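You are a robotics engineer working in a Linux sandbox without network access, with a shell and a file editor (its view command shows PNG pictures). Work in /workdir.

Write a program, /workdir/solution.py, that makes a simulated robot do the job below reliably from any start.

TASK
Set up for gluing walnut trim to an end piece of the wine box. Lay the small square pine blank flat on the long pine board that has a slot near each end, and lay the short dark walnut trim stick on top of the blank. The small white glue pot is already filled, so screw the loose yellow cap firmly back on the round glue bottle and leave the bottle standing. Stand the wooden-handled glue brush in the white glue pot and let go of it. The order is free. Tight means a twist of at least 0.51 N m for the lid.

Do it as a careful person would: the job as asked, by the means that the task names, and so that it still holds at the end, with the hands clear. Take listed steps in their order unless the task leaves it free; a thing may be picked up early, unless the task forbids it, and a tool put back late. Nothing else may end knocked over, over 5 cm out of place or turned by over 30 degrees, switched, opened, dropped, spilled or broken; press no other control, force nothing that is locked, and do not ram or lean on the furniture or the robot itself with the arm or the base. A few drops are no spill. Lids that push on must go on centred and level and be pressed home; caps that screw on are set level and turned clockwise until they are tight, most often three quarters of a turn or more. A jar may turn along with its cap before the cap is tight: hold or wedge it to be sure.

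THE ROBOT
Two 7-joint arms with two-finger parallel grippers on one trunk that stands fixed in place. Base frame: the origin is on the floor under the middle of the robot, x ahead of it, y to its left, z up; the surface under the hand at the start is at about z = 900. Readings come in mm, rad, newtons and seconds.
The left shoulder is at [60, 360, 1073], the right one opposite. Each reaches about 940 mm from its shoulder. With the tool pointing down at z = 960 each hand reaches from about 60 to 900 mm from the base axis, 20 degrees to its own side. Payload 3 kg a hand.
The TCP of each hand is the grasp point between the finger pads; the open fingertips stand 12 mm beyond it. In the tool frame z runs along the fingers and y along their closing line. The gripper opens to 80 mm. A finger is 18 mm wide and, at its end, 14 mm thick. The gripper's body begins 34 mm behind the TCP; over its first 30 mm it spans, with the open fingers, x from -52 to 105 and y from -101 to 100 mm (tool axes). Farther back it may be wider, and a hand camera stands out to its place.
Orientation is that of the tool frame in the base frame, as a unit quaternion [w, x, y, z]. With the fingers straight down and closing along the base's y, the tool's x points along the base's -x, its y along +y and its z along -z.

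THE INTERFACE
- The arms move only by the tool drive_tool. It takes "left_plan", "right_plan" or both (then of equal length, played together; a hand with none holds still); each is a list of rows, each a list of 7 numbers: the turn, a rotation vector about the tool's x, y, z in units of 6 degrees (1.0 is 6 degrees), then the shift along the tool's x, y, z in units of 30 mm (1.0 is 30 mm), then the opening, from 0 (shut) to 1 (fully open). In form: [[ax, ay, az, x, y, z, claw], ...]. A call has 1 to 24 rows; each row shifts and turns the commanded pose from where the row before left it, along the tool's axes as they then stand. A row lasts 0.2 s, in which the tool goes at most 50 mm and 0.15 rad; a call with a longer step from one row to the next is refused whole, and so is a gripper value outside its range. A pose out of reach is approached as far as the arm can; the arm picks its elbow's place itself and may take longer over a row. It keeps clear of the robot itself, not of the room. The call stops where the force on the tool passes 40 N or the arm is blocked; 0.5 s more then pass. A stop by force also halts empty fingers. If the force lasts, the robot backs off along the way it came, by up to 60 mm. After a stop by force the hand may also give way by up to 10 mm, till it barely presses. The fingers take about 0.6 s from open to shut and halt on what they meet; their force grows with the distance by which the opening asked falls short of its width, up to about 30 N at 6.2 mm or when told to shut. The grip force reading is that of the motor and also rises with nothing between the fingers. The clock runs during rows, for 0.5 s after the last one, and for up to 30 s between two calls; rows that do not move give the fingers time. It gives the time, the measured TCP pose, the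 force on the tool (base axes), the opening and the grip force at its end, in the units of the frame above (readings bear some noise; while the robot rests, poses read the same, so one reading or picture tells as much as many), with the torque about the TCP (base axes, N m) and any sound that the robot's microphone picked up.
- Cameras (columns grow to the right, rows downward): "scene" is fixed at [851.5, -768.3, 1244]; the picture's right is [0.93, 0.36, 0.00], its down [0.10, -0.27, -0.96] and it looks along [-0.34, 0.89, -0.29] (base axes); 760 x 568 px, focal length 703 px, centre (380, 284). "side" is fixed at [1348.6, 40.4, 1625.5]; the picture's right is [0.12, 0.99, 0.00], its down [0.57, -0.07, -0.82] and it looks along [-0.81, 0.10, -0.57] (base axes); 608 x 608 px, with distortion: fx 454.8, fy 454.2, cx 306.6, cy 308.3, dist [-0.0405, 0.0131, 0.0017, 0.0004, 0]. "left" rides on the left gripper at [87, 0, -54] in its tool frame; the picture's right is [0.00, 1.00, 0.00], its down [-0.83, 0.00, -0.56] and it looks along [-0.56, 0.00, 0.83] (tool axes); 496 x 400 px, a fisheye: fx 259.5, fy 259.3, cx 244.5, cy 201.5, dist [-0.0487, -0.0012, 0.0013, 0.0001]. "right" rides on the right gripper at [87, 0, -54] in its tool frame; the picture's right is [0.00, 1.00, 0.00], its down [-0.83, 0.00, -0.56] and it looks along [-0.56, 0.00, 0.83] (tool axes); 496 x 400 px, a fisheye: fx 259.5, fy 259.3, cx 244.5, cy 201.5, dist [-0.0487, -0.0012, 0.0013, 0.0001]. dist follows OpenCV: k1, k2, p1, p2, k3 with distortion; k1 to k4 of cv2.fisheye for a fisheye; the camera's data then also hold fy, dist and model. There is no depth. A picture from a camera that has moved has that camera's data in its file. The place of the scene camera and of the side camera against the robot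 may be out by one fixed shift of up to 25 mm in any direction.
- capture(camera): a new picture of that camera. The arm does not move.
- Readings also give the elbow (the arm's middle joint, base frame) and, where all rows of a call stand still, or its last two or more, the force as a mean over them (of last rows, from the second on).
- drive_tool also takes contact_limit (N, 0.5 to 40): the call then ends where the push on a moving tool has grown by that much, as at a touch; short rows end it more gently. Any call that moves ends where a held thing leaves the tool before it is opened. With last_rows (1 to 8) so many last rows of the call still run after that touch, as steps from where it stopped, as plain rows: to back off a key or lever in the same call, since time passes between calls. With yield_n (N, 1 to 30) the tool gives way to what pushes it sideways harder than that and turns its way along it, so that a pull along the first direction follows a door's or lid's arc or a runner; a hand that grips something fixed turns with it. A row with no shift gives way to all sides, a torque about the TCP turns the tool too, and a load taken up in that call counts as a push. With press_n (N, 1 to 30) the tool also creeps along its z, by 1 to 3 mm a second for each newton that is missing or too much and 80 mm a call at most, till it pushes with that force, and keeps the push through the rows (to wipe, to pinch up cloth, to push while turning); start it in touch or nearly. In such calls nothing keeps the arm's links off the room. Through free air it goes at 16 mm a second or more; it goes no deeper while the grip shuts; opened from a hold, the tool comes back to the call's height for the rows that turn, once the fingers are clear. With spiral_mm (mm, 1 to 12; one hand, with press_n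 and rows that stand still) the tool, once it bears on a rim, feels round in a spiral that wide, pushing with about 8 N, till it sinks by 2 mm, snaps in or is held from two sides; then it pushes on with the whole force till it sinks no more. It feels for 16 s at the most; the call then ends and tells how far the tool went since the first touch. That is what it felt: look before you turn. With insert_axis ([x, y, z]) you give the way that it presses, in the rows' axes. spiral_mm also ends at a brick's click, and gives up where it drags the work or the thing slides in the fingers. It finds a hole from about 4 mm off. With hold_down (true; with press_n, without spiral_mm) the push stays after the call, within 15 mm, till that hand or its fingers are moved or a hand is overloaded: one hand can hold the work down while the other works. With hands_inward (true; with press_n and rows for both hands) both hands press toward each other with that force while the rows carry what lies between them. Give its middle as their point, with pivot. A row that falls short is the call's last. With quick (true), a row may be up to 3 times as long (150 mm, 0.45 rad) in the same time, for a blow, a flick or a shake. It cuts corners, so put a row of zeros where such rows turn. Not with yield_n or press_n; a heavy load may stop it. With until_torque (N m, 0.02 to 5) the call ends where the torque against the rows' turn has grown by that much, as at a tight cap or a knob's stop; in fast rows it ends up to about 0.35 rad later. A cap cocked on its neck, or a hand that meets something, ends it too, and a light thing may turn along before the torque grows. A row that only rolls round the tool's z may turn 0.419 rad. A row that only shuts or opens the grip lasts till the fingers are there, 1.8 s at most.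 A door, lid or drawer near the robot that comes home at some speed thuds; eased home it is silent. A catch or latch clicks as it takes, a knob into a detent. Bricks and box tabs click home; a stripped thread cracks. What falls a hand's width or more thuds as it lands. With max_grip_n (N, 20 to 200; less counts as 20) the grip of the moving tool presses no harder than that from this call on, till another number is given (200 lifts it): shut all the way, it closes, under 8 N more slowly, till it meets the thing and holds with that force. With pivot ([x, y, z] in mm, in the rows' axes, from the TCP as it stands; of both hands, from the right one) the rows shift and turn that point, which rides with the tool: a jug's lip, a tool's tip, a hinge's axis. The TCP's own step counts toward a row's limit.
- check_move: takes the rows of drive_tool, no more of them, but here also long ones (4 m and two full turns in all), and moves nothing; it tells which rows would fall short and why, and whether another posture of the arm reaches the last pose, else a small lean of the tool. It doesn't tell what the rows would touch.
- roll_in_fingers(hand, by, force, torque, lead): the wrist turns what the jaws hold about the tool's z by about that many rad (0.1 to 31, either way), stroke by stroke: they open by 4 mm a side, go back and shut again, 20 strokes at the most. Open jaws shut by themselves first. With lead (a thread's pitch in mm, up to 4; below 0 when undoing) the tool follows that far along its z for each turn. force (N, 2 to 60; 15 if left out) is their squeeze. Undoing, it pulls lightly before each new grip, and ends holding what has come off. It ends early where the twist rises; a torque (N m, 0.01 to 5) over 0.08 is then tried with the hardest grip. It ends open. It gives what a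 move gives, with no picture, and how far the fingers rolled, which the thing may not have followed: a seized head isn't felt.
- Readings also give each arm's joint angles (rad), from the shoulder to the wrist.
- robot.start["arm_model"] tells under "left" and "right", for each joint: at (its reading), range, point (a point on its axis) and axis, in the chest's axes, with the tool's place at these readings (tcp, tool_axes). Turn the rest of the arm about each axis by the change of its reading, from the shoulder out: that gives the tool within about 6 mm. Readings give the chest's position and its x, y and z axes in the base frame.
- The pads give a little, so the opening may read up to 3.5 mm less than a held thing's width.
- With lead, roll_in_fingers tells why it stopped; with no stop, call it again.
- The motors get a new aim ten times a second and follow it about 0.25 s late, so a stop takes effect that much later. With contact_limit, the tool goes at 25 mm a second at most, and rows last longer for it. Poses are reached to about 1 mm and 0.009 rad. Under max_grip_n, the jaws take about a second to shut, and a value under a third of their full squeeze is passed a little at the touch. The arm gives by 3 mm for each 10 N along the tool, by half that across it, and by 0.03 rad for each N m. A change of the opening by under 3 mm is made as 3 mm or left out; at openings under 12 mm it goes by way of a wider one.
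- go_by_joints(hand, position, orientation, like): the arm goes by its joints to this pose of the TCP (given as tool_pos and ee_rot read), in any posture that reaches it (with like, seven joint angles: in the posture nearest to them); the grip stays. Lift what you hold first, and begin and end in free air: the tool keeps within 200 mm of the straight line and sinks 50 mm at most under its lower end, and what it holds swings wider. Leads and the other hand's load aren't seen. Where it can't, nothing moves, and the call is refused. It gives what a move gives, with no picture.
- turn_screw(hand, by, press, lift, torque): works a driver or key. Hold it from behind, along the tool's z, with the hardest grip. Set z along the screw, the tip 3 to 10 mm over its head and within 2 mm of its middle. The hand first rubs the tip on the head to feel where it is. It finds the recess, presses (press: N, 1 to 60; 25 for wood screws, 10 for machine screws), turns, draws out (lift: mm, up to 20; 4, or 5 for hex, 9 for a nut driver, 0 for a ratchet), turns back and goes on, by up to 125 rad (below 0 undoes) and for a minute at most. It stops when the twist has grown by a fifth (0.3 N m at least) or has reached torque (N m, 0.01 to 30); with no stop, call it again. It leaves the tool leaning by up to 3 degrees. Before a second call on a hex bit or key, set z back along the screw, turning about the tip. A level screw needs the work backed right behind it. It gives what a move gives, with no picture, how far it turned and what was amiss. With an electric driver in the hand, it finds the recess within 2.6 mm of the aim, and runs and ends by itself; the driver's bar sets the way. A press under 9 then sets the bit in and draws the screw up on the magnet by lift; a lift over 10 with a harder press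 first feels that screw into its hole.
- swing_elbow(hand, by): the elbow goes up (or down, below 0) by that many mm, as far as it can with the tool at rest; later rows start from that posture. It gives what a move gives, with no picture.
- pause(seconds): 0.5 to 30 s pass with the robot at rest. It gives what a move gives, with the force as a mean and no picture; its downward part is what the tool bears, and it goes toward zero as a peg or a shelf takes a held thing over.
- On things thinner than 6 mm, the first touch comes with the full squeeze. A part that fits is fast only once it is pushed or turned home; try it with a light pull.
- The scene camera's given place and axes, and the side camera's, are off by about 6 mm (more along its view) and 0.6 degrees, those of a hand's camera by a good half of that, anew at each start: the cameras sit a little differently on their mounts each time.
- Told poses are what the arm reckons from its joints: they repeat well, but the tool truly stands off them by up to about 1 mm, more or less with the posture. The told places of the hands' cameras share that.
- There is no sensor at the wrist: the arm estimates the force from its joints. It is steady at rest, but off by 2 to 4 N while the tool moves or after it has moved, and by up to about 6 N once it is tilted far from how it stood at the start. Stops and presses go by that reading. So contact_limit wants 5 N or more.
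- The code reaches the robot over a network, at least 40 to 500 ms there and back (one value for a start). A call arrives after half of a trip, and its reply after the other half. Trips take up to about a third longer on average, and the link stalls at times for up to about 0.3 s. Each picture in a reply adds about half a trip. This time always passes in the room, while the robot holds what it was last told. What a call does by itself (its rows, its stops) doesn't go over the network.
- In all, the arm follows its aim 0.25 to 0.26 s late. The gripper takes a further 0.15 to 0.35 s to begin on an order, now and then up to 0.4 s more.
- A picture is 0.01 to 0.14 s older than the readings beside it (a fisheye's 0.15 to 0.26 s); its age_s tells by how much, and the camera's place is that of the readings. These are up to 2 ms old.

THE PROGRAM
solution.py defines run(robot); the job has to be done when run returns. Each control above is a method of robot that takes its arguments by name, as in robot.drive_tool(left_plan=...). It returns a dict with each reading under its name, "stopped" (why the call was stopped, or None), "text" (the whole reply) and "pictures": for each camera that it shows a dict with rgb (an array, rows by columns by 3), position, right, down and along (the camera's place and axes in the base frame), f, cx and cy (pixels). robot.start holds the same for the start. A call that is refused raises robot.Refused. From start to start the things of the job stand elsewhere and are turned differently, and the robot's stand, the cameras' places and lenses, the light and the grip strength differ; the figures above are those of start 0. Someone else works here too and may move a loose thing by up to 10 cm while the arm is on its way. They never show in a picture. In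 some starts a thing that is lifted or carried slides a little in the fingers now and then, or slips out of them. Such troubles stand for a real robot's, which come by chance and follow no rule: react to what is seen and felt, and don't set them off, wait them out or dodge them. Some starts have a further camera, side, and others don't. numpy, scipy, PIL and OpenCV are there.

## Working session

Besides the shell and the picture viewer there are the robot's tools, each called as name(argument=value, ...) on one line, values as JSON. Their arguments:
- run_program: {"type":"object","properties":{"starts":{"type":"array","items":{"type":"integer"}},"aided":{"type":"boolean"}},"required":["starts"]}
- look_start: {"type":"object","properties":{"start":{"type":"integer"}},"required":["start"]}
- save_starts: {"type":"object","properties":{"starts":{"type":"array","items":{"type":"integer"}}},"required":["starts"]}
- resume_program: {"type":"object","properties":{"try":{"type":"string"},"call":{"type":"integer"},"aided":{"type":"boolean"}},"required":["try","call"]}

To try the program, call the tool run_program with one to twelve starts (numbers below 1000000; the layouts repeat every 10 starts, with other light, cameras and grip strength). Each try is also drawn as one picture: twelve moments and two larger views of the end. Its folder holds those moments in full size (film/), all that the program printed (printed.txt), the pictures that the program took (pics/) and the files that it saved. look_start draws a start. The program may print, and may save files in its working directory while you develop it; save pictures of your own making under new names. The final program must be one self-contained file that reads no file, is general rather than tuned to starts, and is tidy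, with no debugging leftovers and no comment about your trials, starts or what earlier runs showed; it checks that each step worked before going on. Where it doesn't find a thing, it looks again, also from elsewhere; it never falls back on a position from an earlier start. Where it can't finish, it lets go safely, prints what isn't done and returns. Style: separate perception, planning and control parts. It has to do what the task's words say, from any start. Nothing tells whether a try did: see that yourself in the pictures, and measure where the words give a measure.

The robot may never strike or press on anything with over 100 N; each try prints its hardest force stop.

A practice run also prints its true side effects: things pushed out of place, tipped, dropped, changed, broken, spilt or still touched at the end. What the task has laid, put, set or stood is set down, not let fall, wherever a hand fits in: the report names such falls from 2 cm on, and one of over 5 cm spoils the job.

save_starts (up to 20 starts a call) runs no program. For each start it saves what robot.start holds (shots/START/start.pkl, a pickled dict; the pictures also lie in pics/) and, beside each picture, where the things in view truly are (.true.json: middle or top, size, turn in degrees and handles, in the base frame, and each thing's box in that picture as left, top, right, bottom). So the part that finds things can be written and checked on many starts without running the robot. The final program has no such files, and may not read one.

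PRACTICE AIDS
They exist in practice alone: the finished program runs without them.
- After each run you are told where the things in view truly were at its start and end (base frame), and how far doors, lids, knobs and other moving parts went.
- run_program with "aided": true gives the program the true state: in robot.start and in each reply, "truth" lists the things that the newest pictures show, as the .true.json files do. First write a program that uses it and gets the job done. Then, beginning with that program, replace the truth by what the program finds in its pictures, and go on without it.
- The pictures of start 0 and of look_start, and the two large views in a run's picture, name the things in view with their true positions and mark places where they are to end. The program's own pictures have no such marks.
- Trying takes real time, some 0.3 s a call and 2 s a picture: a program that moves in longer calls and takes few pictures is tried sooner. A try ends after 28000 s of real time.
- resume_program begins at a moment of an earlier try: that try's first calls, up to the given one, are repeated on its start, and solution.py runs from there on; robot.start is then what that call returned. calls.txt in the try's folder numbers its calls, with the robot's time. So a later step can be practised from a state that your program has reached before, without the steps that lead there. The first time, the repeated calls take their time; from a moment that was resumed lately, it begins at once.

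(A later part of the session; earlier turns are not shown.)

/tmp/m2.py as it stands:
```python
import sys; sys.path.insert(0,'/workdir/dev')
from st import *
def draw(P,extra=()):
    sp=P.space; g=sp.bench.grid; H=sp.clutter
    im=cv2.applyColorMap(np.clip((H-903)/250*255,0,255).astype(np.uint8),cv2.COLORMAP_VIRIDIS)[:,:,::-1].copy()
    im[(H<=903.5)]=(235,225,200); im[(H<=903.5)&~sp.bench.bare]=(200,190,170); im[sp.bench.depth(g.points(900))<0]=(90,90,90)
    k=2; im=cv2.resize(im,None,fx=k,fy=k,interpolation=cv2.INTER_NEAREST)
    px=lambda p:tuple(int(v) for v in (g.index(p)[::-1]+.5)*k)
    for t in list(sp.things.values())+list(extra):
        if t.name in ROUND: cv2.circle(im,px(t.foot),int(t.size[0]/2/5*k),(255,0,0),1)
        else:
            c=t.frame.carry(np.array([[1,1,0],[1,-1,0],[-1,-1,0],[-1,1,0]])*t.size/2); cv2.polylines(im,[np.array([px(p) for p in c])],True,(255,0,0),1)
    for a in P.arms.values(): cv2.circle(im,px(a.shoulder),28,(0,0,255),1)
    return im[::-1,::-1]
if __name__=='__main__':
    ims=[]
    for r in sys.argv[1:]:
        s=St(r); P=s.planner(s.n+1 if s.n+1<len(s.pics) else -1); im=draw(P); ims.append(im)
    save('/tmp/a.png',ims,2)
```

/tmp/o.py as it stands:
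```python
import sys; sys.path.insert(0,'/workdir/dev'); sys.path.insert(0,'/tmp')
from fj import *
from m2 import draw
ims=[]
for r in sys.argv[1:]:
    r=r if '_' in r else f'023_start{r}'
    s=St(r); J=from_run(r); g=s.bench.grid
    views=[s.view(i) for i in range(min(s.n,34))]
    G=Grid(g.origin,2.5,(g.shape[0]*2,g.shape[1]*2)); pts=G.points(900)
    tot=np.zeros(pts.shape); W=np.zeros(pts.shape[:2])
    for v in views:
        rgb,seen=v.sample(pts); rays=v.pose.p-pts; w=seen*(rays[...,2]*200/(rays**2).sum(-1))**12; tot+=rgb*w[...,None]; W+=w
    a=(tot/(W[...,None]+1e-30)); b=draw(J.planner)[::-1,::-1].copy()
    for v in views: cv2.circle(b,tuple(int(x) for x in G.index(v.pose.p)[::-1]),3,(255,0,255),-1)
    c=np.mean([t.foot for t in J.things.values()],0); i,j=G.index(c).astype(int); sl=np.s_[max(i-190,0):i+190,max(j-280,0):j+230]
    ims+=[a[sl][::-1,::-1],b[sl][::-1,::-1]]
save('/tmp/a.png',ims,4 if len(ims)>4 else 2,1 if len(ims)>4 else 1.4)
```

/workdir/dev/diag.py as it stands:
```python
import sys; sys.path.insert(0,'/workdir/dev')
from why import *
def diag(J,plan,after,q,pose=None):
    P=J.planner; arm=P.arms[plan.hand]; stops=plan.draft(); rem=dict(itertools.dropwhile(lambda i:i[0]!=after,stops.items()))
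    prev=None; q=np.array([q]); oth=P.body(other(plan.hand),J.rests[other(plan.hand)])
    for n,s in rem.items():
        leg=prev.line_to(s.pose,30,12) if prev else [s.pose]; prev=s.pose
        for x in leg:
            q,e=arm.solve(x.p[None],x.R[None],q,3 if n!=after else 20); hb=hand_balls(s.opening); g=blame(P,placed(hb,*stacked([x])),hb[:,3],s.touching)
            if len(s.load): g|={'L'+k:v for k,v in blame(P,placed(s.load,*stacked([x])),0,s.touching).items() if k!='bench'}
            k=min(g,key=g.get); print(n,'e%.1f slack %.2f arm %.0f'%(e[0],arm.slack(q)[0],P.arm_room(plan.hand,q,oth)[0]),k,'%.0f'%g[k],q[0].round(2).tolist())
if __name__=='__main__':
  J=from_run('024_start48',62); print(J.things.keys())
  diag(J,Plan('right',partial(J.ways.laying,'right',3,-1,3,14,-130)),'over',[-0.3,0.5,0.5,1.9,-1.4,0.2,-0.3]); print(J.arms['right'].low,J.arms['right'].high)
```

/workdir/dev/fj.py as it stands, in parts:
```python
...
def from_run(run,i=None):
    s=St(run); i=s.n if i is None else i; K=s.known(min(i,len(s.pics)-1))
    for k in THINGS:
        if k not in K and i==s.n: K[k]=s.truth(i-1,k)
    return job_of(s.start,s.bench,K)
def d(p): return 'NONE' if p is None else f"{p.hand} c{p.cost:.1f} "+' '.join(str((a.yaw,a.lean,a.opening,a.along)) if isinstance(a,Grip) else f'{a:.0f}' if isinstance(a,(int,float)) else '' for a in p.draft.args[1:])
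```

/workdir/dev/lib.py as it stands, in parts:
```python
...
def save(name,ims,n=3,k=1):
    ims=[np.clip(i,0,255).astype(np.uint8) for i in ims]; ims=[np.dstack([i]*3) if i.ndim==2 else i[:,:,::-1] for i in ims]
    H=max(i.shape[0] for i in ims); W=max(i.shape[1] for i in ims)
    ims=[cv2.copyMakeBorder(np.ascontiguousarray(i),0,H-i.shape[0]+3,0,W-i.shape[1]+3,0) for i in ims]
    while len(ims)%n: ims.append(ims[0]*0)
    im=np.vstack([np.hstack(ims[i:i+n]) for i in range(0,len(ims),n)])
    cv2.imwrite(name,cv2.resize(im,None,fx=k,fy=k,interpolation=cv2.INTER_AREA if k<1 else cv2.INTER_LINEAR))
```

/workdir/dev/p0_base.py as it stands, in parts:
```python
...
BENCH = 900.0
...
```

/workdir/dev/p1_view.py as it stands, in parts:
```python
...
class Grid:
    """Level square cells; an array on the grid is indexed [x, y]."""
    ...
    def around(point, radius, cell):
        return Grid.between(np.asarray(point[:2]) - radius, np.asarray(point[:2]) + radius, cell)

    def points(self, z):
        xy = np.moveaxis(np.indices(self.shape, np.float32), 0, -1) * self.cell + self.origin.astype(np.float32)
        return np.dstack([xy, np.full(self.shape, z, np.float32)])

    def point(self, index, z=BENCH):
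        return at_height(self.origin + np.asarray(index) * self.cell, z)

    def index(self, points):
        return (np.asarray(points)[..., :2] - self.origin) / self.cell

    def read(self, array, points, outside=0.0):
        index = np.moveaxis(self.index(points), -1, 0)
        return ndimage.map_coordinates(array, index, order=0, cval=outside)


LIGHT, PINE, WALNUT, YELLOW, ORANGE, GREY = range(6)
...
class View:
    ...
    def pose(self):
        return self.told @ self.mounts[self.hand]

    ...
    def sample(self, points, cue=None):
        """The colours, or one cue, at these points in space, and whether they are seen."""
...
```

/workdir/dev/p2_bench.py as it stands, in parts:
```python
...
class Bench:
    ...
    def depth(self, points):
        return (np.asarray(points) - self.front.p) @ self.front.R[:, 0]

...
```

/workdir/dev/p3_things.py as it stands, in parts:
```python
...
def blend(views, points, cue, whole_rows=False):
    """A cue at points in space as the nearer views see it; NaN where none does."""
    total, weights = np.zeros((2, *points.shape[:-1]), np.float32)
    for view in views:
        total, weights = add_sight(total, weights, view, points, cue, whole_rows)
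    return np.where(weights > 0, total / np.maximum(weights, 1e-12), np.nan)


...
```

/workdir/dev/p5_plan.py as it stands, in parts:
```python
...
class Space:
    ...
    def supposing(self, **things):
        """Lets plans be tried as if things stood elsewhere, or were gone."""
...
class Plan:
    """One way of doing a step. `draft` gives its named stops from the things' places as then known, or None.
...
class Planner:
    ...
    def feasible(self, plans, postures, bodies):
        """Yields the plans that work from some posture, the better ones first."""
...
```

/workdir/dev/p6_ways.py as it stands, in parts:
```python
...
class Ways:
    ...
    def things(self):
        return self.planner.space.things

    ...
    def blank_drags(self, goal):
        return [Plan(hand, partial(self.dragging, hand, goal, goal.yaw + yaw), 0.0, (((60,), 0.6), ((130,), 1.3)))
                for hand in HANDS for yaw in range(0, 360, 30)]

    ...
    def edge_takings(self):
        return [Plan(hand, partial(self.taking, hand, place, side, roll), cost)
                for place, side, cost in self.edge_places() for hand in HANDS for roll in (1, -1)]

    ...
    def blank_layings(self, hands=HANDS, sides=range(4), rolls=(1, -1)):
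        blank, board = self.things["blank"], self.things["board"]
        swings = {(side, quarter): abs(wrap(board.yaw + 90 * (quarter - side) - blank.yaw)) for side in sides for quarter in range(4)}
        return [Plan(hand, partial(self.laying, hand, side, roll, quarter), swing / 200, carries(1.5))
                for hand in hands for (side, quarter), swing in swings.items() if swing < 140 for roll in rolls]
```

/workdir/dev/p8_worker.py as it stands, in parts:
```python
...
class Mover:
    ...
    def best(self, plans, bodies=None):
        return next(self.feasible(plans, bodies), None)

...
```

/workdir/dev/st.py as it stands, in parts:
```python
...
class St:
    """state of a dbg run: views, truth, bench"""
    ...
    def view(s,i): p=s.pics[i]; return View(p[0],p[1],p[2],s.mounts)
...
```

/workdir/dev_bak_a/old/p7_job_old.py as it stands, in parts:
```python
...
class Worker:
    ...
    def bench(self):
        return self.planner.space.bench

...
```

```bash
cd /workdir/dev; grep -B8 "onward fails" ../runs/024_start46/log.txt | cut -c1-150;  grep -B4 "onward fails" ../runs/024_start40/log.txt | cut -c1-150; grep -A6 "onward fails" ../runs/024_start47/log.txt | cut -c1-150; cat > /tmp/t.py <<'E'
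import sys; sys.path.insert(0,'/workdir/dev')
from diag import *
J=from_run('024_start40',44)
diag(J,Plan('right',partial(J.ways.laying,'right',2,-1,0,50,0)),'hover',[-0.5,-0.4,1.7,2.6,-1.4,1.2,1.])
J=from_run('024_start47'); print()
diag(J,Plan('right',partial(J.ways.holding,'right',15,78)),'entry',[-0.3,-0.3,1.2,2.2,-2.,0.6,-0.7])
E
OMP_NUM_THREADS=1 python3 /tmp/t.py
```

```text
 736.6   at away p=[ 739.1  -66.1 1000.1] w=33.9 F=[-0.9, -0.9, 0.9]
 741.7 == inspect ['blank', 'trim'] call 405 pic 57 real 734
 769.7    blank [741.8  34.8 918. ] 89 s0.76 err [ 0.8 -0.2] -0
 769.7    trim [737.8 -68.1 936. ] -180 s0.78 err [-2.2 -2.1] 0
 769.7 == lay_trim [] call 421 pic 60 real 748
 769.7 == transfer ['trim'] call 421 pic 60 real 749
 773.8   begin right c1.0 moving  (0, 0, 34.0, 0)  50 0
 775.0   NOTED pic 60 trim [739.8 -66.4 918. ] 0 s1.00 err [-0.2 -0.4] 0
 775.0   onward fails entry right c1.0 moving  (0, 0, 34.0, 0)  50 0 [ 0.4  0.4  0.   1.3 -0.   1.4 -2.7] [ 0.4  0.4 -0.   1.3  0.   1.4 -2.8]
 527.6   at away p=[ 495.9  -53.4 1030.7] w=79.6 F=[0.0, -1.7, -1.1]
 528.6   watch pic 42 blank [490.2 -53.2 900. ] 165 s1.00 err [ 1.2 -0.2] -0
 542.4   begin right c1.4 laying 2 -1 0 50 0
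 545.6   at hover p=[ 385.4  -24.1 1020.2] w=80.1 F=[3.4, -0.4, -2.6]
 546.7   onward fails hover right c1.4 laying 2 -1 0 50 0 [-0.5 -0.4  1.7  2.6 -1.4  1.2  1. ] [-0.5 -0.3  1.7  2.6 -1.5  1.2  1. ]
 298.4   onward fails entry right c1.2 holding 15 78 [-0.3 -0.3  1.2  2.2 -2.   0.6 -0.7] [-0.4 -0.3  1.2  2.2 -2.   0.6 -0.7]
 298.4   begin NONE
 298.4 !! TROUBLE in cap_bottle no way to the bottle was found pic 30 call 166
 298.4 == let_go [] call 166 pic 31 real 454
 299.9 == check [] call 168 pic 31 real 454
 299.9 == inspect ['bottle'] call 168 pic 31 real 454
 326.0    bottle [556.5 124.5 900. ] 0 s1.00 err [0.5 0.5] 0
--
 372.2   onward fails entry right c1.6 holding 15 78 [-0.3 -0.3  1.2  2.2 -2.   0.6 -0.7] [-0.4 -0.3  1.2  2.2 -2.   0.6 -0.7]
 375.1   begin right c2.3 holding 345 78
 377.8   at hover p=[ 496.   141.3 1090.1] w=79.9 F=[1.3, 1.0, 2.6]
 378.9   watch pic 38 bottle [556.5 124.1 900. ] 0 s0.97 err [0.5 0.1] 0
 382.1   at front p=[509.3 136.1 978.3] w=79.9 F=[1.7, 4.1, 3.5]
 385.4   at grip p=[554.  125.2 978.5] w=79.9 F=[0.5, 4.2, 2.3]
 387.0   grip bottle 57.5 28.2
hover e0.0 slack 0.48 arm 48 blank 70 [-0.47, -0.4, 1.69, 2.56, -1.43, 1.19, 1.03]
front e0.0 slack 0.49 arm 55 bench 85 [-0.63, -0.46, 1.84, 2.55, -1.42, 1.15, 1.09]
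front e0.0 slack 0.51 arm 63 bench 66 [-0.74, -0.55, 1.95, 2.53, -1.4, 1.09, 1.15]
front e0.0 slack 0.54 arm 48 bench 54 [-0.83, -0.64, 2.03, 2.5, -1.38, 1.04, 1.2]
front e0.0 slack 0.57 arm 34 bench 48 [-0.91, -0.72, 2.11, 2.47, -1.37, 1.0, 1.25]
grip e0.0 slack 0.58 arm 35 bench 27 [-0.95, -0.75, 2.09, 2.45, -1.41, 0.96, 1.27]
grip e0.0 slack 0.61 arm 37 bench 5 [-1.0, -0.78, 2.08, 2.43, -1.46, 0.92, 1.29]
lift e0.0 slack 0.60 arm 40 bench 5 [-0.99, -0.76, 2.06, 2.44, -1.46, 0.92, 1.28]
tipping e0.0 slack 0.56 arm 65 bench 11 [-0.97, -0.57, 1.95, 2.47, -1.52, 0.82, 1.16]
tipping e0.0 slack 0.55 arm 68 Lclutter 10 [-0.93, -0.36, 1.83, 2.49, -1.51, 0.74, 0.98]
tipped e0.4 slack 0.56 arm 66 Lclutter 16 [-0.75, -0.1, 1.6, 2.48, -1.51, 0.82, 0.79]
tipped e5.3 slack 0.56 arm 76 Lclutter 26 [-0.45, -0.24, 1.21, 2.48, -1.22, 0.59, 0.51]
tipped e0.0 slack 0.57 arm 94 Lclutter 43 [-0.29, -0.25, 1.01, 2.46, -0.92, 0.55, 0.18]
via e0.0 slack 0.60 arm 94 Lclutter 38 [-0.36, -0.18, 1.0, 2.43, -1.06, 0.45, 0.14]
via e0.0 slack 0.66 arm 95 Lclutter 38 [-0.43, -0.09, 1.0, 2.38, -1.22, 0.36, 0.11]
via e0.0 slack 0.72 arm 97 Lclutter 47 [-0.48, 0.03, 0.98, 2.31, -1.37, 0.3, 0.06]
via e0.0 slack 0.80 arm 104 Lclutter 48 [-0.5, 0.15, 0.96, 2.24, -1.46, 0.24, -0.04]
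via e0.0 slack 0.76 arm 110 Lboard 50 [-0.51, 0.27, 0.94, 2.16, -1.48, 0.18, -0.21]
over e0.0 slack 0.73 arm 113 Lboard 50 [-0.53, 0.38, 0.94, 2.09, -1.43, 0.15, -0.43]
over e0.0 slack 0.73 arm 116 Lboard 50 [-0.56, 0.51, 0.98, 2.03, -1.31, 0.15, -0.71]
over e0.0 slack 0.77 arm 120 Lboard 50 [-0.61, 0.66, 1.06, 1.96, -1.2, 0.2, -1.01]
over e0.0 slack 0.86 arm 121 Lboard 50 [-0.64, 0.83, 1.15, 1.87, -1.11, 0.28, -1.28]
over e0.0 slack 0.75 arm 121 Lboard 50 [-0.64, 0.98, 1.22, 1.76, -1.03, 0.39, -1.54]
over e0.0 slack 0.62 arm 120 Lboard 50 [-0.61, 1.11, 1.28, 1.64, -0.96, 0.51, -1.77]
set e0.0 slack 0.59 arm 111 bench 56 [-0.61, 1.14, 1.25, 1.66, -1.0, 0.43, -1.77]
set e0.0 slack 0.55 arm 82 bench 28 [-0.61, 1.18, 1.21, 1.67, -1.03, 0.36, -1.77]
steep e0.0 slack 0.60 arm 100 bench 33 [-0.54, 1.12, 1.19, 1.6, -0.98, 0.57, -1.76]
steep e0.0 slack 0.64 arm 108 bench 34 [-0.45, 1.09, 1.17, 1.48, -0.93, 0.78, -1.77]
low e0.0 slack 0.63 arm 96 bench 23 [-0.46, 1.1, 1.15, 1.5, -0.94, 0.76, -1.77]
out e0.0 slack 0.66 arm 96 bench 23 [-0.53, 1.07, 1.17, 1.59, -0.95, 0.73, -1.76]
away e0.0 slack 0.69 arm 118 bench 45 [-0.58, 1.03, 1.21, 1.63, -0.92, 0.75, -1.77]
away e0.0 slack 0.73 arm 121 bench 67 [-0.63, 1.0, 1.25, 1.66, -0.9, 0.77, -1.77]

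entry e0.0 slack 0.83 arm 111 bottle 127 [-0.32, -0.31, 1.2, 2.21, -2.04, 0.65, -0.67]
hover e0.0 slack 0.77 arm 110 bottle 107 [-0.38, -0.22, 1.29, 2.23, -2.1, 0.75, -0.64]
hover e0.1 slack 0.68 arm 110 bottle 81 [-0.47, -0.05, 1.44, 2.25, -2.18, 0.9, -0.66]
hover e0.0 slack 0.55 arm 110 bottle 57 [-0.4, 0.25, 1.43, 2.28, -2.31, 1.15, -0.76]
hover e0.0 slack 0.48 arm 106 bottle 38 [-0.28, 0.35, 1.32, 2.29, -2.38, 1.23, -0.76]
front e0.0 slack 0.42 arm 101 blank 107 [-0.2, 0.43, 1.23, 2.29, -2.44, 1.3, -0.75]
front e0.0 slack 0.36 arm 98 bench 80 [-0.13, 0.51, 1.16, 2.29, -2.5, 1.36, -0.74]
front e0.0 slack 0.31 arm 78 bench 52 [-0.07, 0.58, 1.09, 2.28, -2.55, 1.41, -0.73]
front e0.0 slack 0.26 arm 56 bench 24 [-0.02, 0.65, 1.03, 2.27, -2.6, 1.46, -0.72]
grip e0.0 slack 0.23 arm 41 bench 24 [-0.01, 0.68, 1.0, 2.2, -2.63, 1.42, -0.73]
grip e0.0 slack 0.20 arm 28 bench 24 [-0.0, 0.72, 0.97, 2.14, -2.66, 1.38, -0.75]
```

```bash
cd /workdir/dev; cut -c1-190 ../runs/024_start42/log.txt | grep -v "twist\|^ *File\|^    [a-z]" | head -130; python3 /tmp/o.py 024_start42
```

```text
 247.9   begin NONE
 247.9   begin NONE
 247.9 survey 28 views, real 502 call 138 [333.6 333.6 900. ] [array([ 0.3, -0.4, -7.9]), array([-1.2,  0.1,  3.4])]
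 247.9    board [503.2 621.2 900. ] 155 s1.00 err [ 2.2 -0.8] 0
 247.9    bottle [126.5 584.4 900. ] 0 s0.86 err [2.5 0.4] 0
 247.9    pot [364.2 894.7 900. ] 0 s0.90 err [ 2.2 -0.3] 0
 247.9    cap [229.4 691.3 900. ] 0 s1.00 err [ 2.4 -0.7] 0
 247.9    brush [ 87.1 817.  900. ] 113 s1.00 err [1.1 0. ] -0
 247.9    trim [438.9 333.4 900. ] 121 s1.00 err [ 1.9 -0.6] -0
 247.9    blank [315.4 427.9 900. ] 45 s1.00 err [ 1.4 -1.1] -0
 247.9 == cap_bottle [] call 138 pic 28 real 502
 247.9 == transfer ['bottle'] call 138 pic 28 real 512
 283.8   begin left c3.1 moving  (90, 0, 60, 0)  50 0
 287.3   at hover p=[ 126.9  629.3 1135.9] w=80.1 F=[0.3, 0.1, 0.1]
 288.6   watch pic 29 bottle [124.6 584.7 900. ] 0 s1.00 err [0.6 0.7] 0
 293.0   at above p=[ 124.2  584.9 1091.3] w=59.9 F=[0.2, 0.6, 1.5]
 298.4   at grip p=[ 124.7  585.4 1060.7] w=59.9 F=[-0.4, 0.2, 0.2]
 299.8   grip bottle 33.0 37.3
 301.1    stopped: stopped in row 3 (left hand): the held thing left the tool; the commanded pose is now the measured one
 301.1 !! TROUBLE in go the left hand was stopped: stopped in row 3 (left hand): the held thing left the tool; the commanded pose is now the measured one pic 30 call 154
 301.1 == let_go [] call 154 pic 31 real 546
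 305.9    truth bottle [124.0, 584.0, 984.0] -135.0 0
 310.4 == check [] call 161 pic 31 real 549
 310.4 == inspect ['bottle'] call 161 pic 31 real 549
 327.8    bottle [125.5 584.1 900. ] 0 s1.00 err [1.5 0.1] 0
 327.8 == inspect ['cap'] call 172 pic 34 real 559
 350.0    cap [229.3 691.7 900. ] 0 s1.00 err [ 2.3 -0.3] 0
 350.0 == cap_bottle [] call 187 pic 37 real 571
 350.0 == transfer ['bottle'] call 187 pic 37 real 575
 362.0   begin left c3.1 moving  (90, 0, 60, 0)  50 0
 365.4   at hover p=[ 126.   628.5 1135.9] w=79.8 F=[-0.2, -0.6, 0.7]
 366.7   watch pic 38 bottle [124.1 584.8 900. ] 0 s1.00 err [0.1 0.8] 0
 370.9   at above p=[ 123.6  585.6 1090.3] w=59.6 F=[-0.7, 1.2, 1.1]
 375.1   at grip p=[ 124.2  585.3 1060.7] w=59.6 F=[0.1, 0.2, 2.8]
 377.0   grip bottle 32.8 36.9
 381.7    INHAND bottle moved [-0.7  0.3  6.4] tilt off 0.3 [339.0, 402.0, 1026.0] -135.0 0
 385.2   at over p=[ 555.5  220.6 1109.9] w=32.8 F=[0.3, 0.2, -2.0]
 393.9    INHAND bottle moved [-0.4  0.7 -3.5] tilt off 0.4 [555.0, 220.0, 984.0] -135.0 0
 393.9 !! TROUBLE in go the left hand fell short by 3 mm and 1 degrees pic 40 call 211
 393.9 == let_go [] call 211 pic 41 real 608
 408.4    INHAND bottle moved [ 1.7 -1.5 -0.6] tilt off 0.3 [126.0, 583.0, 984.0] -135.0 0
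 411.7    truth bottle [126.0, 583.0, 984.0] -135.0 0
 416.9 == check [] call 222 pic 41 real 625
 416.9 == inspect ['bottle'] call 222 pic 41 real 625
 434.3    bottle [127.8 582.5 900. ] 0 s1.00 err [ 1.8 -0.5] 0
 434.3 == inspect ['cap'] call 233 pic 44 real 634
 455.4    cap [229.3 691.6 900. ] 0 s1.00 err [ 2.3 -0.4] 0
 455.4 == cap_bottle [] call 247 pic 47 real 645
 455.4 == transfer ['bottle'] call 247 pic 47 real 648
 467.0   begin left c3.1 moving  (90, 0, 60, 0)  50 0
 470.2   at hover p=[ 127.9  627.1 1135.9] w=79.8 F=[-0.1, -0.4, 0.7]
 471.5   watch pic 48 bottle [126.4 583.3 900. ] 0 s1.00 err [0.4 0.3] 0
 475.7   at above p=[ 126.7  582.6 1091.4] w=59.9 F=[-0.5, 1.5, 1.0]
 480.1   at grip p=[ 125.7  583.4 1060.6] w=59.9 F=[-0.3, -1.0, 2.0]
 482.1   grip bottle 32.8 36.6
 490.9   at over p=[ 555.5  220.  1111. ] w=32.8 F=[-0.3, -0.6, -1.6]
 496.3   at set p=[ 554.8  220.9 1061.9] w=32.8 F=[-0.5, 0.1, 0.7]
 498.4    INHAND bottle moved [-2.5  0.1 -1.5] tilt off 0.5 [555.0, 221.0, 984.0] -135.0 0
 499.7    truth bottle [555.0, 221.0, 984.0] -135.0 0
 501.3   at away p=[ 555.5  219.8 1111.7] w=59.9 F=[-0.8, 0.5, 0.4]
 523.0   begin right c1.6 holding 75 78
 526.3   at hover p=[ 538.8  159.1 1090.2] w=80.1 F=[1.8, 1.8, -1.5]
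 527.5   watch pic 52 bottle [556.8 219.7 900. ] 0 s0.95 err [ 1.8 -1.3] 0
 530.8   at front p=[545.  173.2 978.3] w=80.1 F=[3.4, 0.7, -3.0]
 534.3   at grip p=[556.7 216.1 978.1] w=80.1 F=[0.7, 0.6, -2.3]
 536.3   grip bottle 57.4 37.4
 536.3 == seat_cap ['left'] call 288 pic 53 real 707
 542.0   begin left c0.8 capping (330, 0, 60, 0) 330
 545.8   at hover p=[268.3 669.1 991.7] w=79.8 F=[-0.6, 0.0, 1.5]
 547.0   watch pic 54 cap [229.  692.2 900. ] 0 s1.00 err [2.  0.2] 0
 550.6   at above p=[229.4 691.9 947. ] w=59.9 F=[0.4, -0.9, 1.5]
 554.4   at grip p=[229.  692.1 916.4] w=59.9 F=[-0.3, 0.0, 2.3]
 556.2   grip cap 38.9 36.9
 566.3   at near p=[ 601.   196.  1122.4] w=38.9 F=[-0.6, 0.3, 0.8]
 567.5   watch pic 56 bottle [559.4 219.3 900. ] 0 s0.98 err [ 2.4 -0.7] 0
 569.5   at over p=[ 559.4  219.8 1095.5] w=38.9 F=[1.4, -0.6, 0.5]
 575.9   press {} p=[ 559.5  219.3 1072.2] w=38.9 F=[0.7, -1.2, 1.4]
 575.9 == screw [] call 312 pic 57 real 742
 577.2    truth cap [557.0, 220.0, 1065.0] -45.0 0
 612.9    stopped: stopped in row 16 (left hand): the torque grew by the amount asked; the commanded pose is now the measured one
 674.1    stopped: stopped in row 3 (left hand): the torque grew by the amount asked; the commanded pose is now the measured one
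 707.4 == let_go [] call 401 pic 57 real 855
 726.5 == inspect ['bottle'] call 413 pic 57 real 865
 753.3    bottle [558.6 219.8 900. ] 0 s1.00 err [ 0.6 -1.2] 0
 753.3 == return_bottle [] call 430 pic 60 real 878
 753.3 == transfer ['bottle'] call 430 pic 60 real 878
 757.9   begin left c2.7 moving  (90, 18, 60, 0)  50 0
 760.9   at hover p=[ 558.6  286.4 1123.2] w=79.8 F=[-0.3, 0.0, 1.6]
 762.1   watch pic 61 bottle [558.2 220.3 900. ] 0 s1.00 err [ 0.2 -0.7] 0
 765.7   at above p=[ 558.7  229.2 1094.5] w=59.9 F=[-0.1, 1.6, 0.5]
 769.8   at grip p=[ 557.7  220.7 1065.8] w=59.9 F=[0.9, 0.4, 1.8]
 771.1   grip bottle 38.9 37.2
 772.6    stopped: stopped in row 3 (left hand): the held thing left the tool; the commanded pose is now the measured one
 772.6 !! TROUBLE in go the left hand was stopped: stopped in row 3 (left hand): the held thing left the tool; the commanded pose is now the measured one pic 62 call 443
 772.6 == let_go [] call 443 pic 63 real 892
 777.3    truth bottle [557.0, 222.0, 984.0] -133.0 0
 782.7 == check [] call 450 pic 63 real 896
 782.7 == inspect ['bottle'] call 450 pic 63 real 896
 804.2    bottle [558.3 221.  900. ] 0 s1.00 err [ 1.3 -1. ] 0
 804.2 == return_bottle [] call 464 pic 66 real 907
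 804.2 == transfer ['bottle'] call 464 pic 66 real 907
 808.7   begin left c2.7 moving  (90, 18, 60, 0)  50 0
 811.6   at hover p=[ 558.3  287.6 1123.4] w=80.1 F=[0.1, -0.3, 1.9]
 812.9   watch pic 67 bottle [558. 221. 900.] 0 s1.00 err [ 1. -1.] 0
 817.7   at above p=[ 558.1  230.8 1094.6] w=59.9 F=[0.3, -0.6, 1.6]
 821.8   at grip p=[ 558.6  220.9 1066.2] w=59.9 F=[-0.3, 0.1, 2.5]
 823.7   grip bottle 38.9 37.3
 825.0    truth cap [558.0, 222.0, 1111.0] 60.0 1
 828.4    truth cap [342.0, 404.0, 1111.0] 60.0 1
 831.9    truth cap [126.0, 584.0, 1111.0] 60.0 1
 831.9   at over p=[ 126.2  584.8 1115.9] w=38.9 F=[1.3, -1.6, -1.0]
 835.1    truth cap [127.0, 584.0, 1073.0] 59.0 0
 836.6    truth cap [125.0, 584.0, 1062.0] 60.0 1
 836.6   at set p=[ 126.2  584.  1066.7] w=38.9 F=[-0.5, -0.7, 0.1]
 838.0    INHAND bottle moved [1.9 1.9 0.4] tilt off 0.2 [123.0, 582.0, 984.0] -133.0 0
 838.0    truth cap [123.0, 582.0, 1062.0] 60.0 0
 839.3    truth bottle [123.0, 582.0, 984.0] -133.0 0
 840.9   at away p=[ 126.4  600.2 1113.2] w=59.9 F=[0.8, -0.9, -0.3]
 844.5 == inspect ['bottle'] call 490 pic 70 real 935
 860.6    bottle [124.4 581.7 900. ] 0 s1.00 err [ 1.4 -0.3] 0
 860.6 == lay_blank [] call 501 pic 73 real 943
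 860.6 Traceback (most recent call last):
         ~~~~^^^^^^^
    ~~~~~~~~^^
    ~~~~~~~~~~~~^^^^^^
    ~~~~~~~^^
           ~^^^^^^^^^^^^^
    ~~~~~~~~~~~~~~~^^
    ~~~~~~~~~~~~~~^^^^^^^^^^^^^^^^^^^^^^^^^^^^^^^^^^^^^^^^^^^^^^^^^^^^^
            ~~~~~~~~~~~^^^^^^^^^^^^^^^^^^^^^^^^^^^^^^^^^^^^^^^^^^^^^^^^^^^^^^
```

View /tmp/a.png

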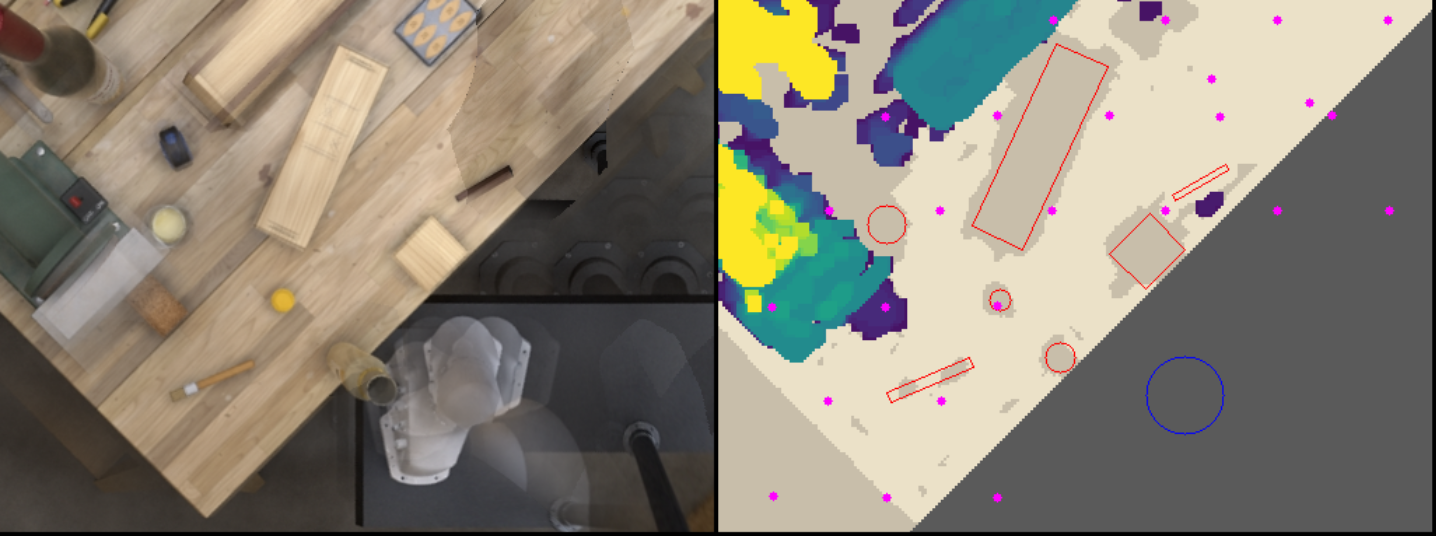

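```bash
cd /workdir/dev; cat > /tmp/t.py <<'E'
import sys; sys.path.insert(0,'/workdir/dev')
from why import *
J=from_run('024_start42',72); W=J.ways; print({k:t.foot for k,t in J.things.items()})
sp=J.space; g=sp.bench.grid; i,j=g.index(np.array([400,290,900])).astype(int); print((sp.bench.heights[i-8:i+8,j-8:j+8]-900).astype(int)); print(sp.bench.depth(g.point((i,j))))
t=time.time()
for n,tk in enumerate(itertools.islice(J.feasible(W.edge_takings()),60)):
    hand,place,side,roll=tk.draft.args
    with sp.supposing(blank=place):
        lay=J.best(W.blank_layings([hand],[side],[roll]))
    dr=lay and J.best(W.blank_drags(place))
    print(n,hand,place.foot,round(place.yaw),side,roll,'%.1f'%tk.cost,d(lay),'|',d(dr),'%.0f'%(time.time()-t),flush=True)
E
OMP_NUM_THREADS=1 timeout 500 python3 /tmp/t.py
```

```text
{'board': array([503.2, 621.2, 900. ]), 'bottle': array([126.5, 584.4, 900. ]), 'pot': array([364.2, 894.7, 900. ]), 'brush': array([ 87.1, 817. , 900. ]), 'trim': array([438.9, 333.4, 900. ]), 'blank': array([315.4, 427.9, 900. ])}
[[ 96 102  96 132  96  72  30   0   0   0   0   0   0   0   0   0]
 [ 90 102 114  84  42   0   0   0   0   0   0   0   0   0   0   0]
 [114 144  84  30   6   0   0   0   0   0   0   0   0   0   0   0]
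 [ 84  48  36  24   0   0   0   0   0   0   0   0   0   0   0   0]
 [ 48  36  24   0   0   0   0   0   0   0   0   0   0   0   6  12]
 [ 30   0   0   0   0   0   0   0   0   0   0   0   0   6  18  12]
 [  0   0   0   0   0   0   0   0   0   0   0   0   0  18  24  18]
 [  0   0   0   0   0   0   0   0   0   0   0  12  12  30  30  30]
 [  0   0   0   0   0   0   0   0   0   0   6  24  24  24  24  30]
 [  0   0   0   0   0   0   0   0   0   0  24  42  36  30  24   0]
 [  0   0   0   0   0   0   0   0   6  18  30  24  30  12   0   0]
 [  0   0   0   0   0   0   0   0  18  30  18  30  24   6   0   0]
 [  0   0   0   0   0   0   0   6  24  18  18  18   0   0   0   0]
 [  0   0   0   0   0   0   6  12  18  24   6   0   0   0   0   0]
 [  0   0   0   0   0   6  12  18  12   0   0   0   0   0   0   0]
 [  0   0   0   0   6  12  12  12   0   0   0   0   0   0   0   0]]
16.2014708437524
0 left [516.  176.1 900. ] 45 0 1 2.1 left c1.2 0 1 3 50 0 | NONE 2
1 left [487.8 204.4 900. ] 45 0 1 2.1 left c1.8 0 1 0 50 0 | NONE 3
2 left [544.3 147.7 900. ] 45 0 1 2.3 left c1.2 0 1 3 50 0 | NONE 3
3 left [516.  176.1 900. ] 45 0 -1 2.3 left c2.3 0 -1 3 50 0 | NONE 4
4 left [487.8 204.4 900. ] 45 0 -1 2.4 left c2.1 0 -1 3 50 0 | NONE 5
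5 left [544.3 147.7 900. ] 45 0 -1 2.6 left c1.5 0 -1 3 50 0 | NONE 5
6 left [572.5 119.4 900. ] 45 0 1 2.6 left c1.2 0 1 3 50 0 | NONE 7
7 left [572.5 119.4 900. ] 45 0 -1 2.9 left c1.5 0 -1 3 50 0 | NONE 7
8 left [299.7 387.5 900. ] 75 0 -1 3.9 NONE | NONE 8
9 left [523.9 167.5 900. ] 30 0 1 2.8 left c1.6 0 1 0 50 0 | NONE 9
10 left [507.4 184.  900. ] 60 0 1 2.9 left c1.2 0 1 3 50 0 | NONE 10
11 right [495.6 195.8 900. ] 30 0 1 2.9 NONE | NONE 10
12 right [495.6 195.8 900. ] 30 0 -1 3.0 NONE | NONE 10
13 left [523.9 167.5 900. ] 30 0 -1 3.0 left c1.7 0 -1 3 50 0 | NONE 11
14 left [495.6 195.8 900. ] 30 0 1 3.0 left c1.8 0 1 3 50 0 | NONE 12
15 left [552.1 139.1 900. ] 30 0 1 3.1 left c1.3 0 1 3 50 0 | NONE 13
16 left [535.7 155.6 900. ] 60 0 1 3.2 left c1.3 0 1 3 50 0 | NONE 14
17 right [523.9 167.5 900. ] 30 0 1 3.2 NONE | NONE 14
18 left [507.4 184.  900. ] 60 0 -1 3.3 left c1.5 0 -1 3 50 0 | NONE 15
19 left [552.1 139.1 900. ] 30 0 -1 3.3 left c1.6 0 -1 3 50 0 | NONE 15
20 right [523.9 167.5 900. ] 30 0 -1 3.5 NONE | NONE 15
21 right [552.1 139.1 900. ] 30 0 1 4.1 NONE | NONE 15
22 right [552.1 139.1 900. ] 30 0 -1 4.1 NONE | NONE 15
23 left [ 43.9 649.2 900. ] 30 0 -1 4.3 NONE | NONE 16
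24 left [479.2 212.3 900. ] 60 0 1 4.4 left c2.7 0 1 3 | NONE 16
25 left [495.6 195.8 900. ] 30 0 -1 4.6 left c3.9 0 -1 3 50 0 | NONE 17
26 left [479.2 212.3 900. ] 60 0 -1 4.7 left c3.0 0 -1 3 | NONE 18
27 left [299.7 387.5 900. ] 75 0 1 4.7 NONE | NONE 19
28 left [535.7 155.6 900. ] 60 0 -1 3.2 left c1.5 0 -1 3 50 0 | NONE 20
29 left [563.9 127.3 900. ] 60 0 1 3.3 left c1.1 0 1 3 50 0 | NONE 22
30 left [580.3 110.8 900. ] 30 0 1 3.3 left c1.2 0 1 3 50 0 | NONE 22
31 left [ 15.7 677.5 900. ] 30 0 -1 3.5 left c6.3 0 -1 2 50 180 | NONE 23
32 left [580.3 110.8 900. ] 30 0 -1 3.5 left c1.5 0 -1 3 50 0 | NONE 24
33 left [563.9 127.3 900. ] 60 0 -1 3.6 left c1.3 0 -1 3 50 0 | NONE 25
34 right [500.8 185.6 900. ] 15 0 -1 3.6 NONE | NONE 25
35 right [472.6 214.  900. ] 15 0 -1 3.7 NONE | NONE 25
36 right [500.8 185.6 900. ] 15 0 1 3.8 NONE | NONE 25
37 left [469.1 217.5 900. ] 75 0 1 4.0 left c1.7 0 1 3 | NONE 26
38 right [472.6 214.  900. ] 15 0 1 4.0 NONE | NONE 26
39 left [469.1 217.5 900. ] 75 0 -1 4.1 left c1.8 0 -1 3 | NONE 27
40 right [469.1 217.5 900. ] 75 0 1 4.2 NONE | NONE 27
41 right [563.9 127.3 900. ] 60 0 1 4.2 NONE | NONE 27
42 right [563.9 127.3 900. ] 60 0 -1 4.3 NONE | NONE 27
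43 right [469.1 217.5 900. ] 75 0 -1 4.4 NONE | NONE 27
44 right [467.4 224.1 900. ] 30 0 1 4.9 NONE | NONE 27
45 right [467.4 224.1 900. ] 30 0 -1 5.0 NONE | NONE 27
46 left [497.3 189.2 900. ] 75 0 1 3.6 left c1.1 0 1 3 50 0 | NONE 29
47 right [529.1 157.3 900. ] 15 0 1 3.8 NONE | NONE 29
48 right [529.1 157.3 900. ] 15 0 -1 3.8 NONE | NONE 29
49 right [497.3 189.2 900. ] 75 0 1 3.8 NONE | NONE 29
50 left [497.3 189.2 900. ] 75 0 -1 3.8 left c1.3 0 -1 3 50 0 | NONE 30
51 left [ 20.9 667.4 900. ] 15 0 -1 3.9 left c3.9 0 -1 2 190 0 | NONE 30
52 right [557.3 129.  900. ] 15 0 -1 3.9 NONE | NONE 30
53 left [525.5 160.8 900. ] 75 0 1 3.9 left c1.1 0 1 3 50 0 | NONE 32
54 right [525.5 160.8 900. ] 75 0 1 3.9 NONE | NONE 32
55 right [497.3 189.2 900. ] 75 0 -1 4.0 NONE | NONE 32
56 left [525.5 160.8 900. ] 75 0 -1 4.0 left c1.3 0 -1 3 50 0 | NONE 33
57 left [585.5 100.6 900. ] 15 0 1 4.0 left c1.5 0 1 3 50 0 | NONE 33
58 right [557.3 129.  900. ] 15 0 1 4.0 NONE | NONE 34
59 left [557.3 129.  900. ] 15 0 1 4.0 left c1.7 0 1 3 50 0 | NONE 34
```

```bash
cd /workdir/dev; ls ../runs/*/state.pkl | tr '\n' ' '; cat > /tmp/t.py <<'E'
import sys; sys.path.insert(0,'/workdir/dev')
from fj import *
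ims=[]
for r in sorted(glob.glob('/workdir/runs/02[34]_*/state.pkl')):
    r=r.split('/')[-2]; s=St(r)
    if not s.n: continue
    J=from_run(r); sp=J.space; g=sp.bench.grid
    parts,n=ndimage.label(sp.clutter>BENCH+6); views=None
    for k in range(1,n+1):
        m=parts==k; c=g.points(900)[m].mean(0)
        if m.sum()>260 or sp.bench.depth(c)>420: continue
        views=views or [s.view(i) for i in range(min(s.n,30))]
        G=Grid.around(c,60,1.0); pts=G.points(900)[:120,:120]
        near=sorted(views,key=lambda v:np.linalg.norm((v.pose.p-c)[:2])+1000*(v.sample(pts)[1].mean()<.9))[0]
        im=np.ascontiguousarray(near.sample(pts)[0]); mm=g.read(m.astype(np.float32),pts)>0
        im[mm^ndimage.binary_erosion(mm)]=(255,0,0)
        cv2.putText(im,f'{r[-2:]} a{m.sum()} h{sp.clutter[m].max()-900:.0f}',(1,12),0,.4,(0,0,255)); cv2.putText(im,f'd{sp.bench.depth(c):.0f}',(1,115),0,.4,(0,0,255)); ims.append(im)
print(len(ims)); save('/tmp/a.png',ims,12)
E
OMP_NUM_THREADS=1 timeout 550 python3 /tmp/t.py
```

```text
../runs/012_start20/state.pkl ../runs/012_start23/state.pkl ../runs/013_start20/state.pkl ../runs/013_start23/state.pkl ../runs/013_start25/state.pkl ../runs/013_start27/state.pkl ../runs/023_start30/state.pkl ../runs/023_start31/state.pkl ../runs/023_start33/state.pkl ../runs/023_start34/state.pkl ../runs/023_start35/state.pkl ../runs/023_start36/state.pkl ../runs/023_start37/state.pkl ../runs/023_start38/state.pkl ../runs/023_start39/state.pkl ../runs/024_start40/state.pkl ../runs/024_start42/state.pkl ../runs/024_start43/state.pkl ../runs/024_start44/state.pkl ../runs/024_start45/state.pkl ../runs/024_start46/state.pkl ../runs/024_start47/state.pkl ../runs/024_start48/state.pkl ../runs/024_start49/state.pkl Traceback (most recent call last):
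  File "/tmp/t.py", line 5, in <module>
    r=r.split('/')[-2]; s=St(r)
                          ~~^^^
  File "/workdir/dev/st.py", line 8, in __init__
    b=S['bench']; s.bench=Bench(Pose(b[0],b[1]),Grid(b[2],b[3],b[4]),b[5],b[6])
                                     ~^^^
TypeError: 'NoneType' object is not subscriptable
```

View /tmp/a.png

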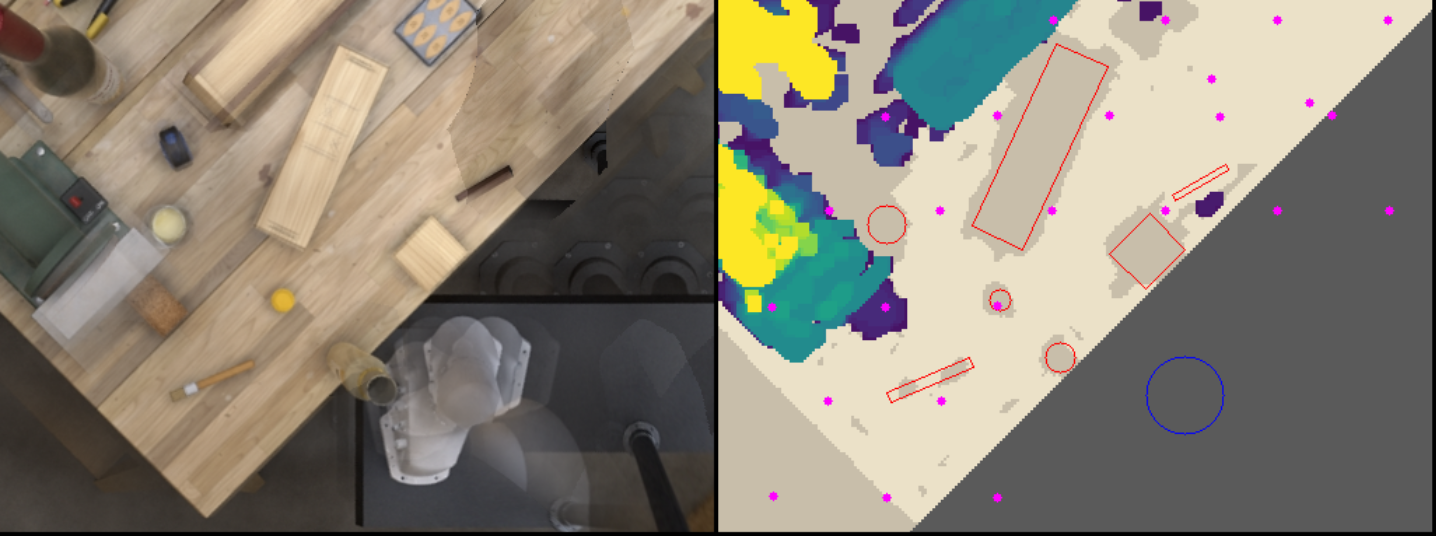

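```bash
cd /workdir/dev; rm ../runs/023_start37/state.pkl; OMP_NUM_THREADS=1 timeout 550 python3 /tmp/t.py
```

```text
69
```

View /tmp/a.png

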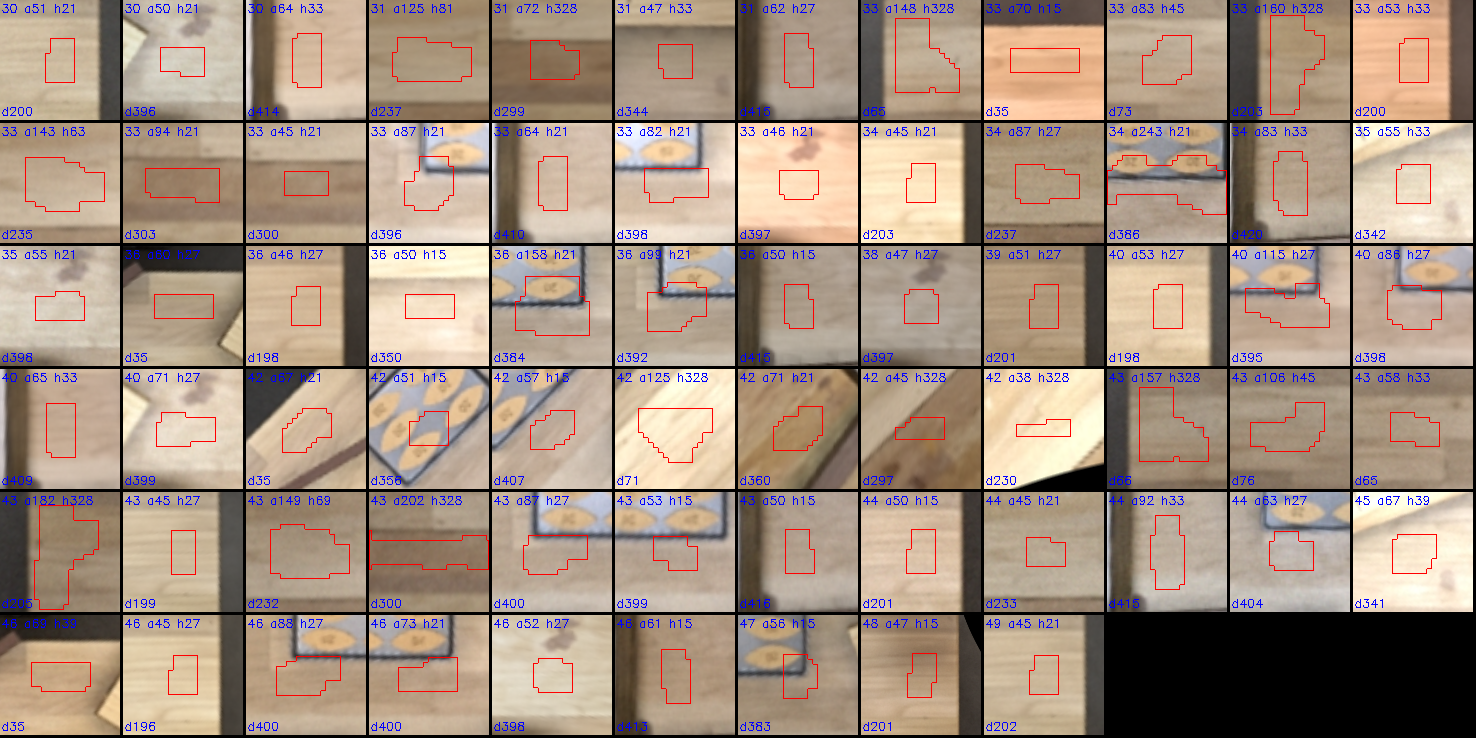

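```bash
cd /workdir/dev; cat > /tmp/t.py <<'E'
import sys; sys.path.insert(0,'/workdir/dev')
from fj import *
for r in ['024_start40','024_start42','024_start43','024_start46','023_start31','023_start36','024_start45']:
    s=St(r); J=from_run(r); sp=J.space; g=sp.bench.grid
    views=[s.view(i) for i in range(min(s.n,30))]
    L=blend(views,g.points(900),LIGHT); grad=ndimage.morphological_gradient(np.nan_to_num(L,nan=0),3)
    parts,n=ndimage.label(ndimage.grey_erosion(sp.clutter,3)>BENCH+6); out=[]
    for k in range(1,n+1):
        m=parts==k; c=g.points(900)[m].mean(0)
        if m.sum()>1500 or sp.bench.depth(c)>480: continue
        out.append(f'a{m.sum()} d{sp.bench.depth(c):.0f} g{grad[m].max():.2f}')
    print(r,out)
E
OMP_NUM_THREADS=1 timeout 550 python3 /tmp/t.py
```

```text
024_start40 ['a27 d198 g0.05', 'a63 d396 g0.45', 'a206 d424 g0.58', 'a50 d398 g0.43', 'a35 d408 g0.05', 'a37 d399 g0.08']
024_start42 ['a33 d35 g0.09', 'a25 d356 g0.25', 'a27 d407 g0.09', 'a217 d424 g0.44', 'a77 d70 g0.10', 'a37 d360 g0.07', 'a27 d299 g0.11', 'a21 d232 g0.08']
024_start43 ['a101 d66 g0.14', 'a60 d76 g0.05', 'a28 d65 g0.06', 'a118 d205 g0.16', 'a21 d199 g0.05', 'a99 d232 g0.07', 'a116 d300 g0.16', 'a308 d422 g0.62', 'a49 d400 g0.51', 'a25 d399 g0.48', 'a24 d416 g0.04']
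024_start46 ['a153 d153 g0.08', 'a37 d35 g0.07', 'a21 d196 g0.06', 'a306 d422 g0.68', 'a50 d400 g0.55', 'a39 d400 g0.59', 'a26 d399 g0.03', 'a31 d413 g0.04', 'a45 d441 g0.69']
023_start31 ['a79 d237 g0.05', 'a40 d299 g0.06', 'a23 d343 g0.06', 'a32 d415 g0.10', 'a48 d422 g0.28', 'a21 d440 g0.29']
023_start36 ['a153 d155 g0.08', 'a30 d35 g0.07', 'a22 d199 g0.03', 'a24 d350 g0.07', 'a108 d384 g0.74', 'a59 d392 g0.76', 'a290 d420 g0.78', 'a24 d415 g0.06', 'a64 d440 g0.72']
024_start45 ['a401 d346 g0.71', 'a37 d341 g0.06', 'a233 d384 g0.58', 'a342 d419 g0.68']
```

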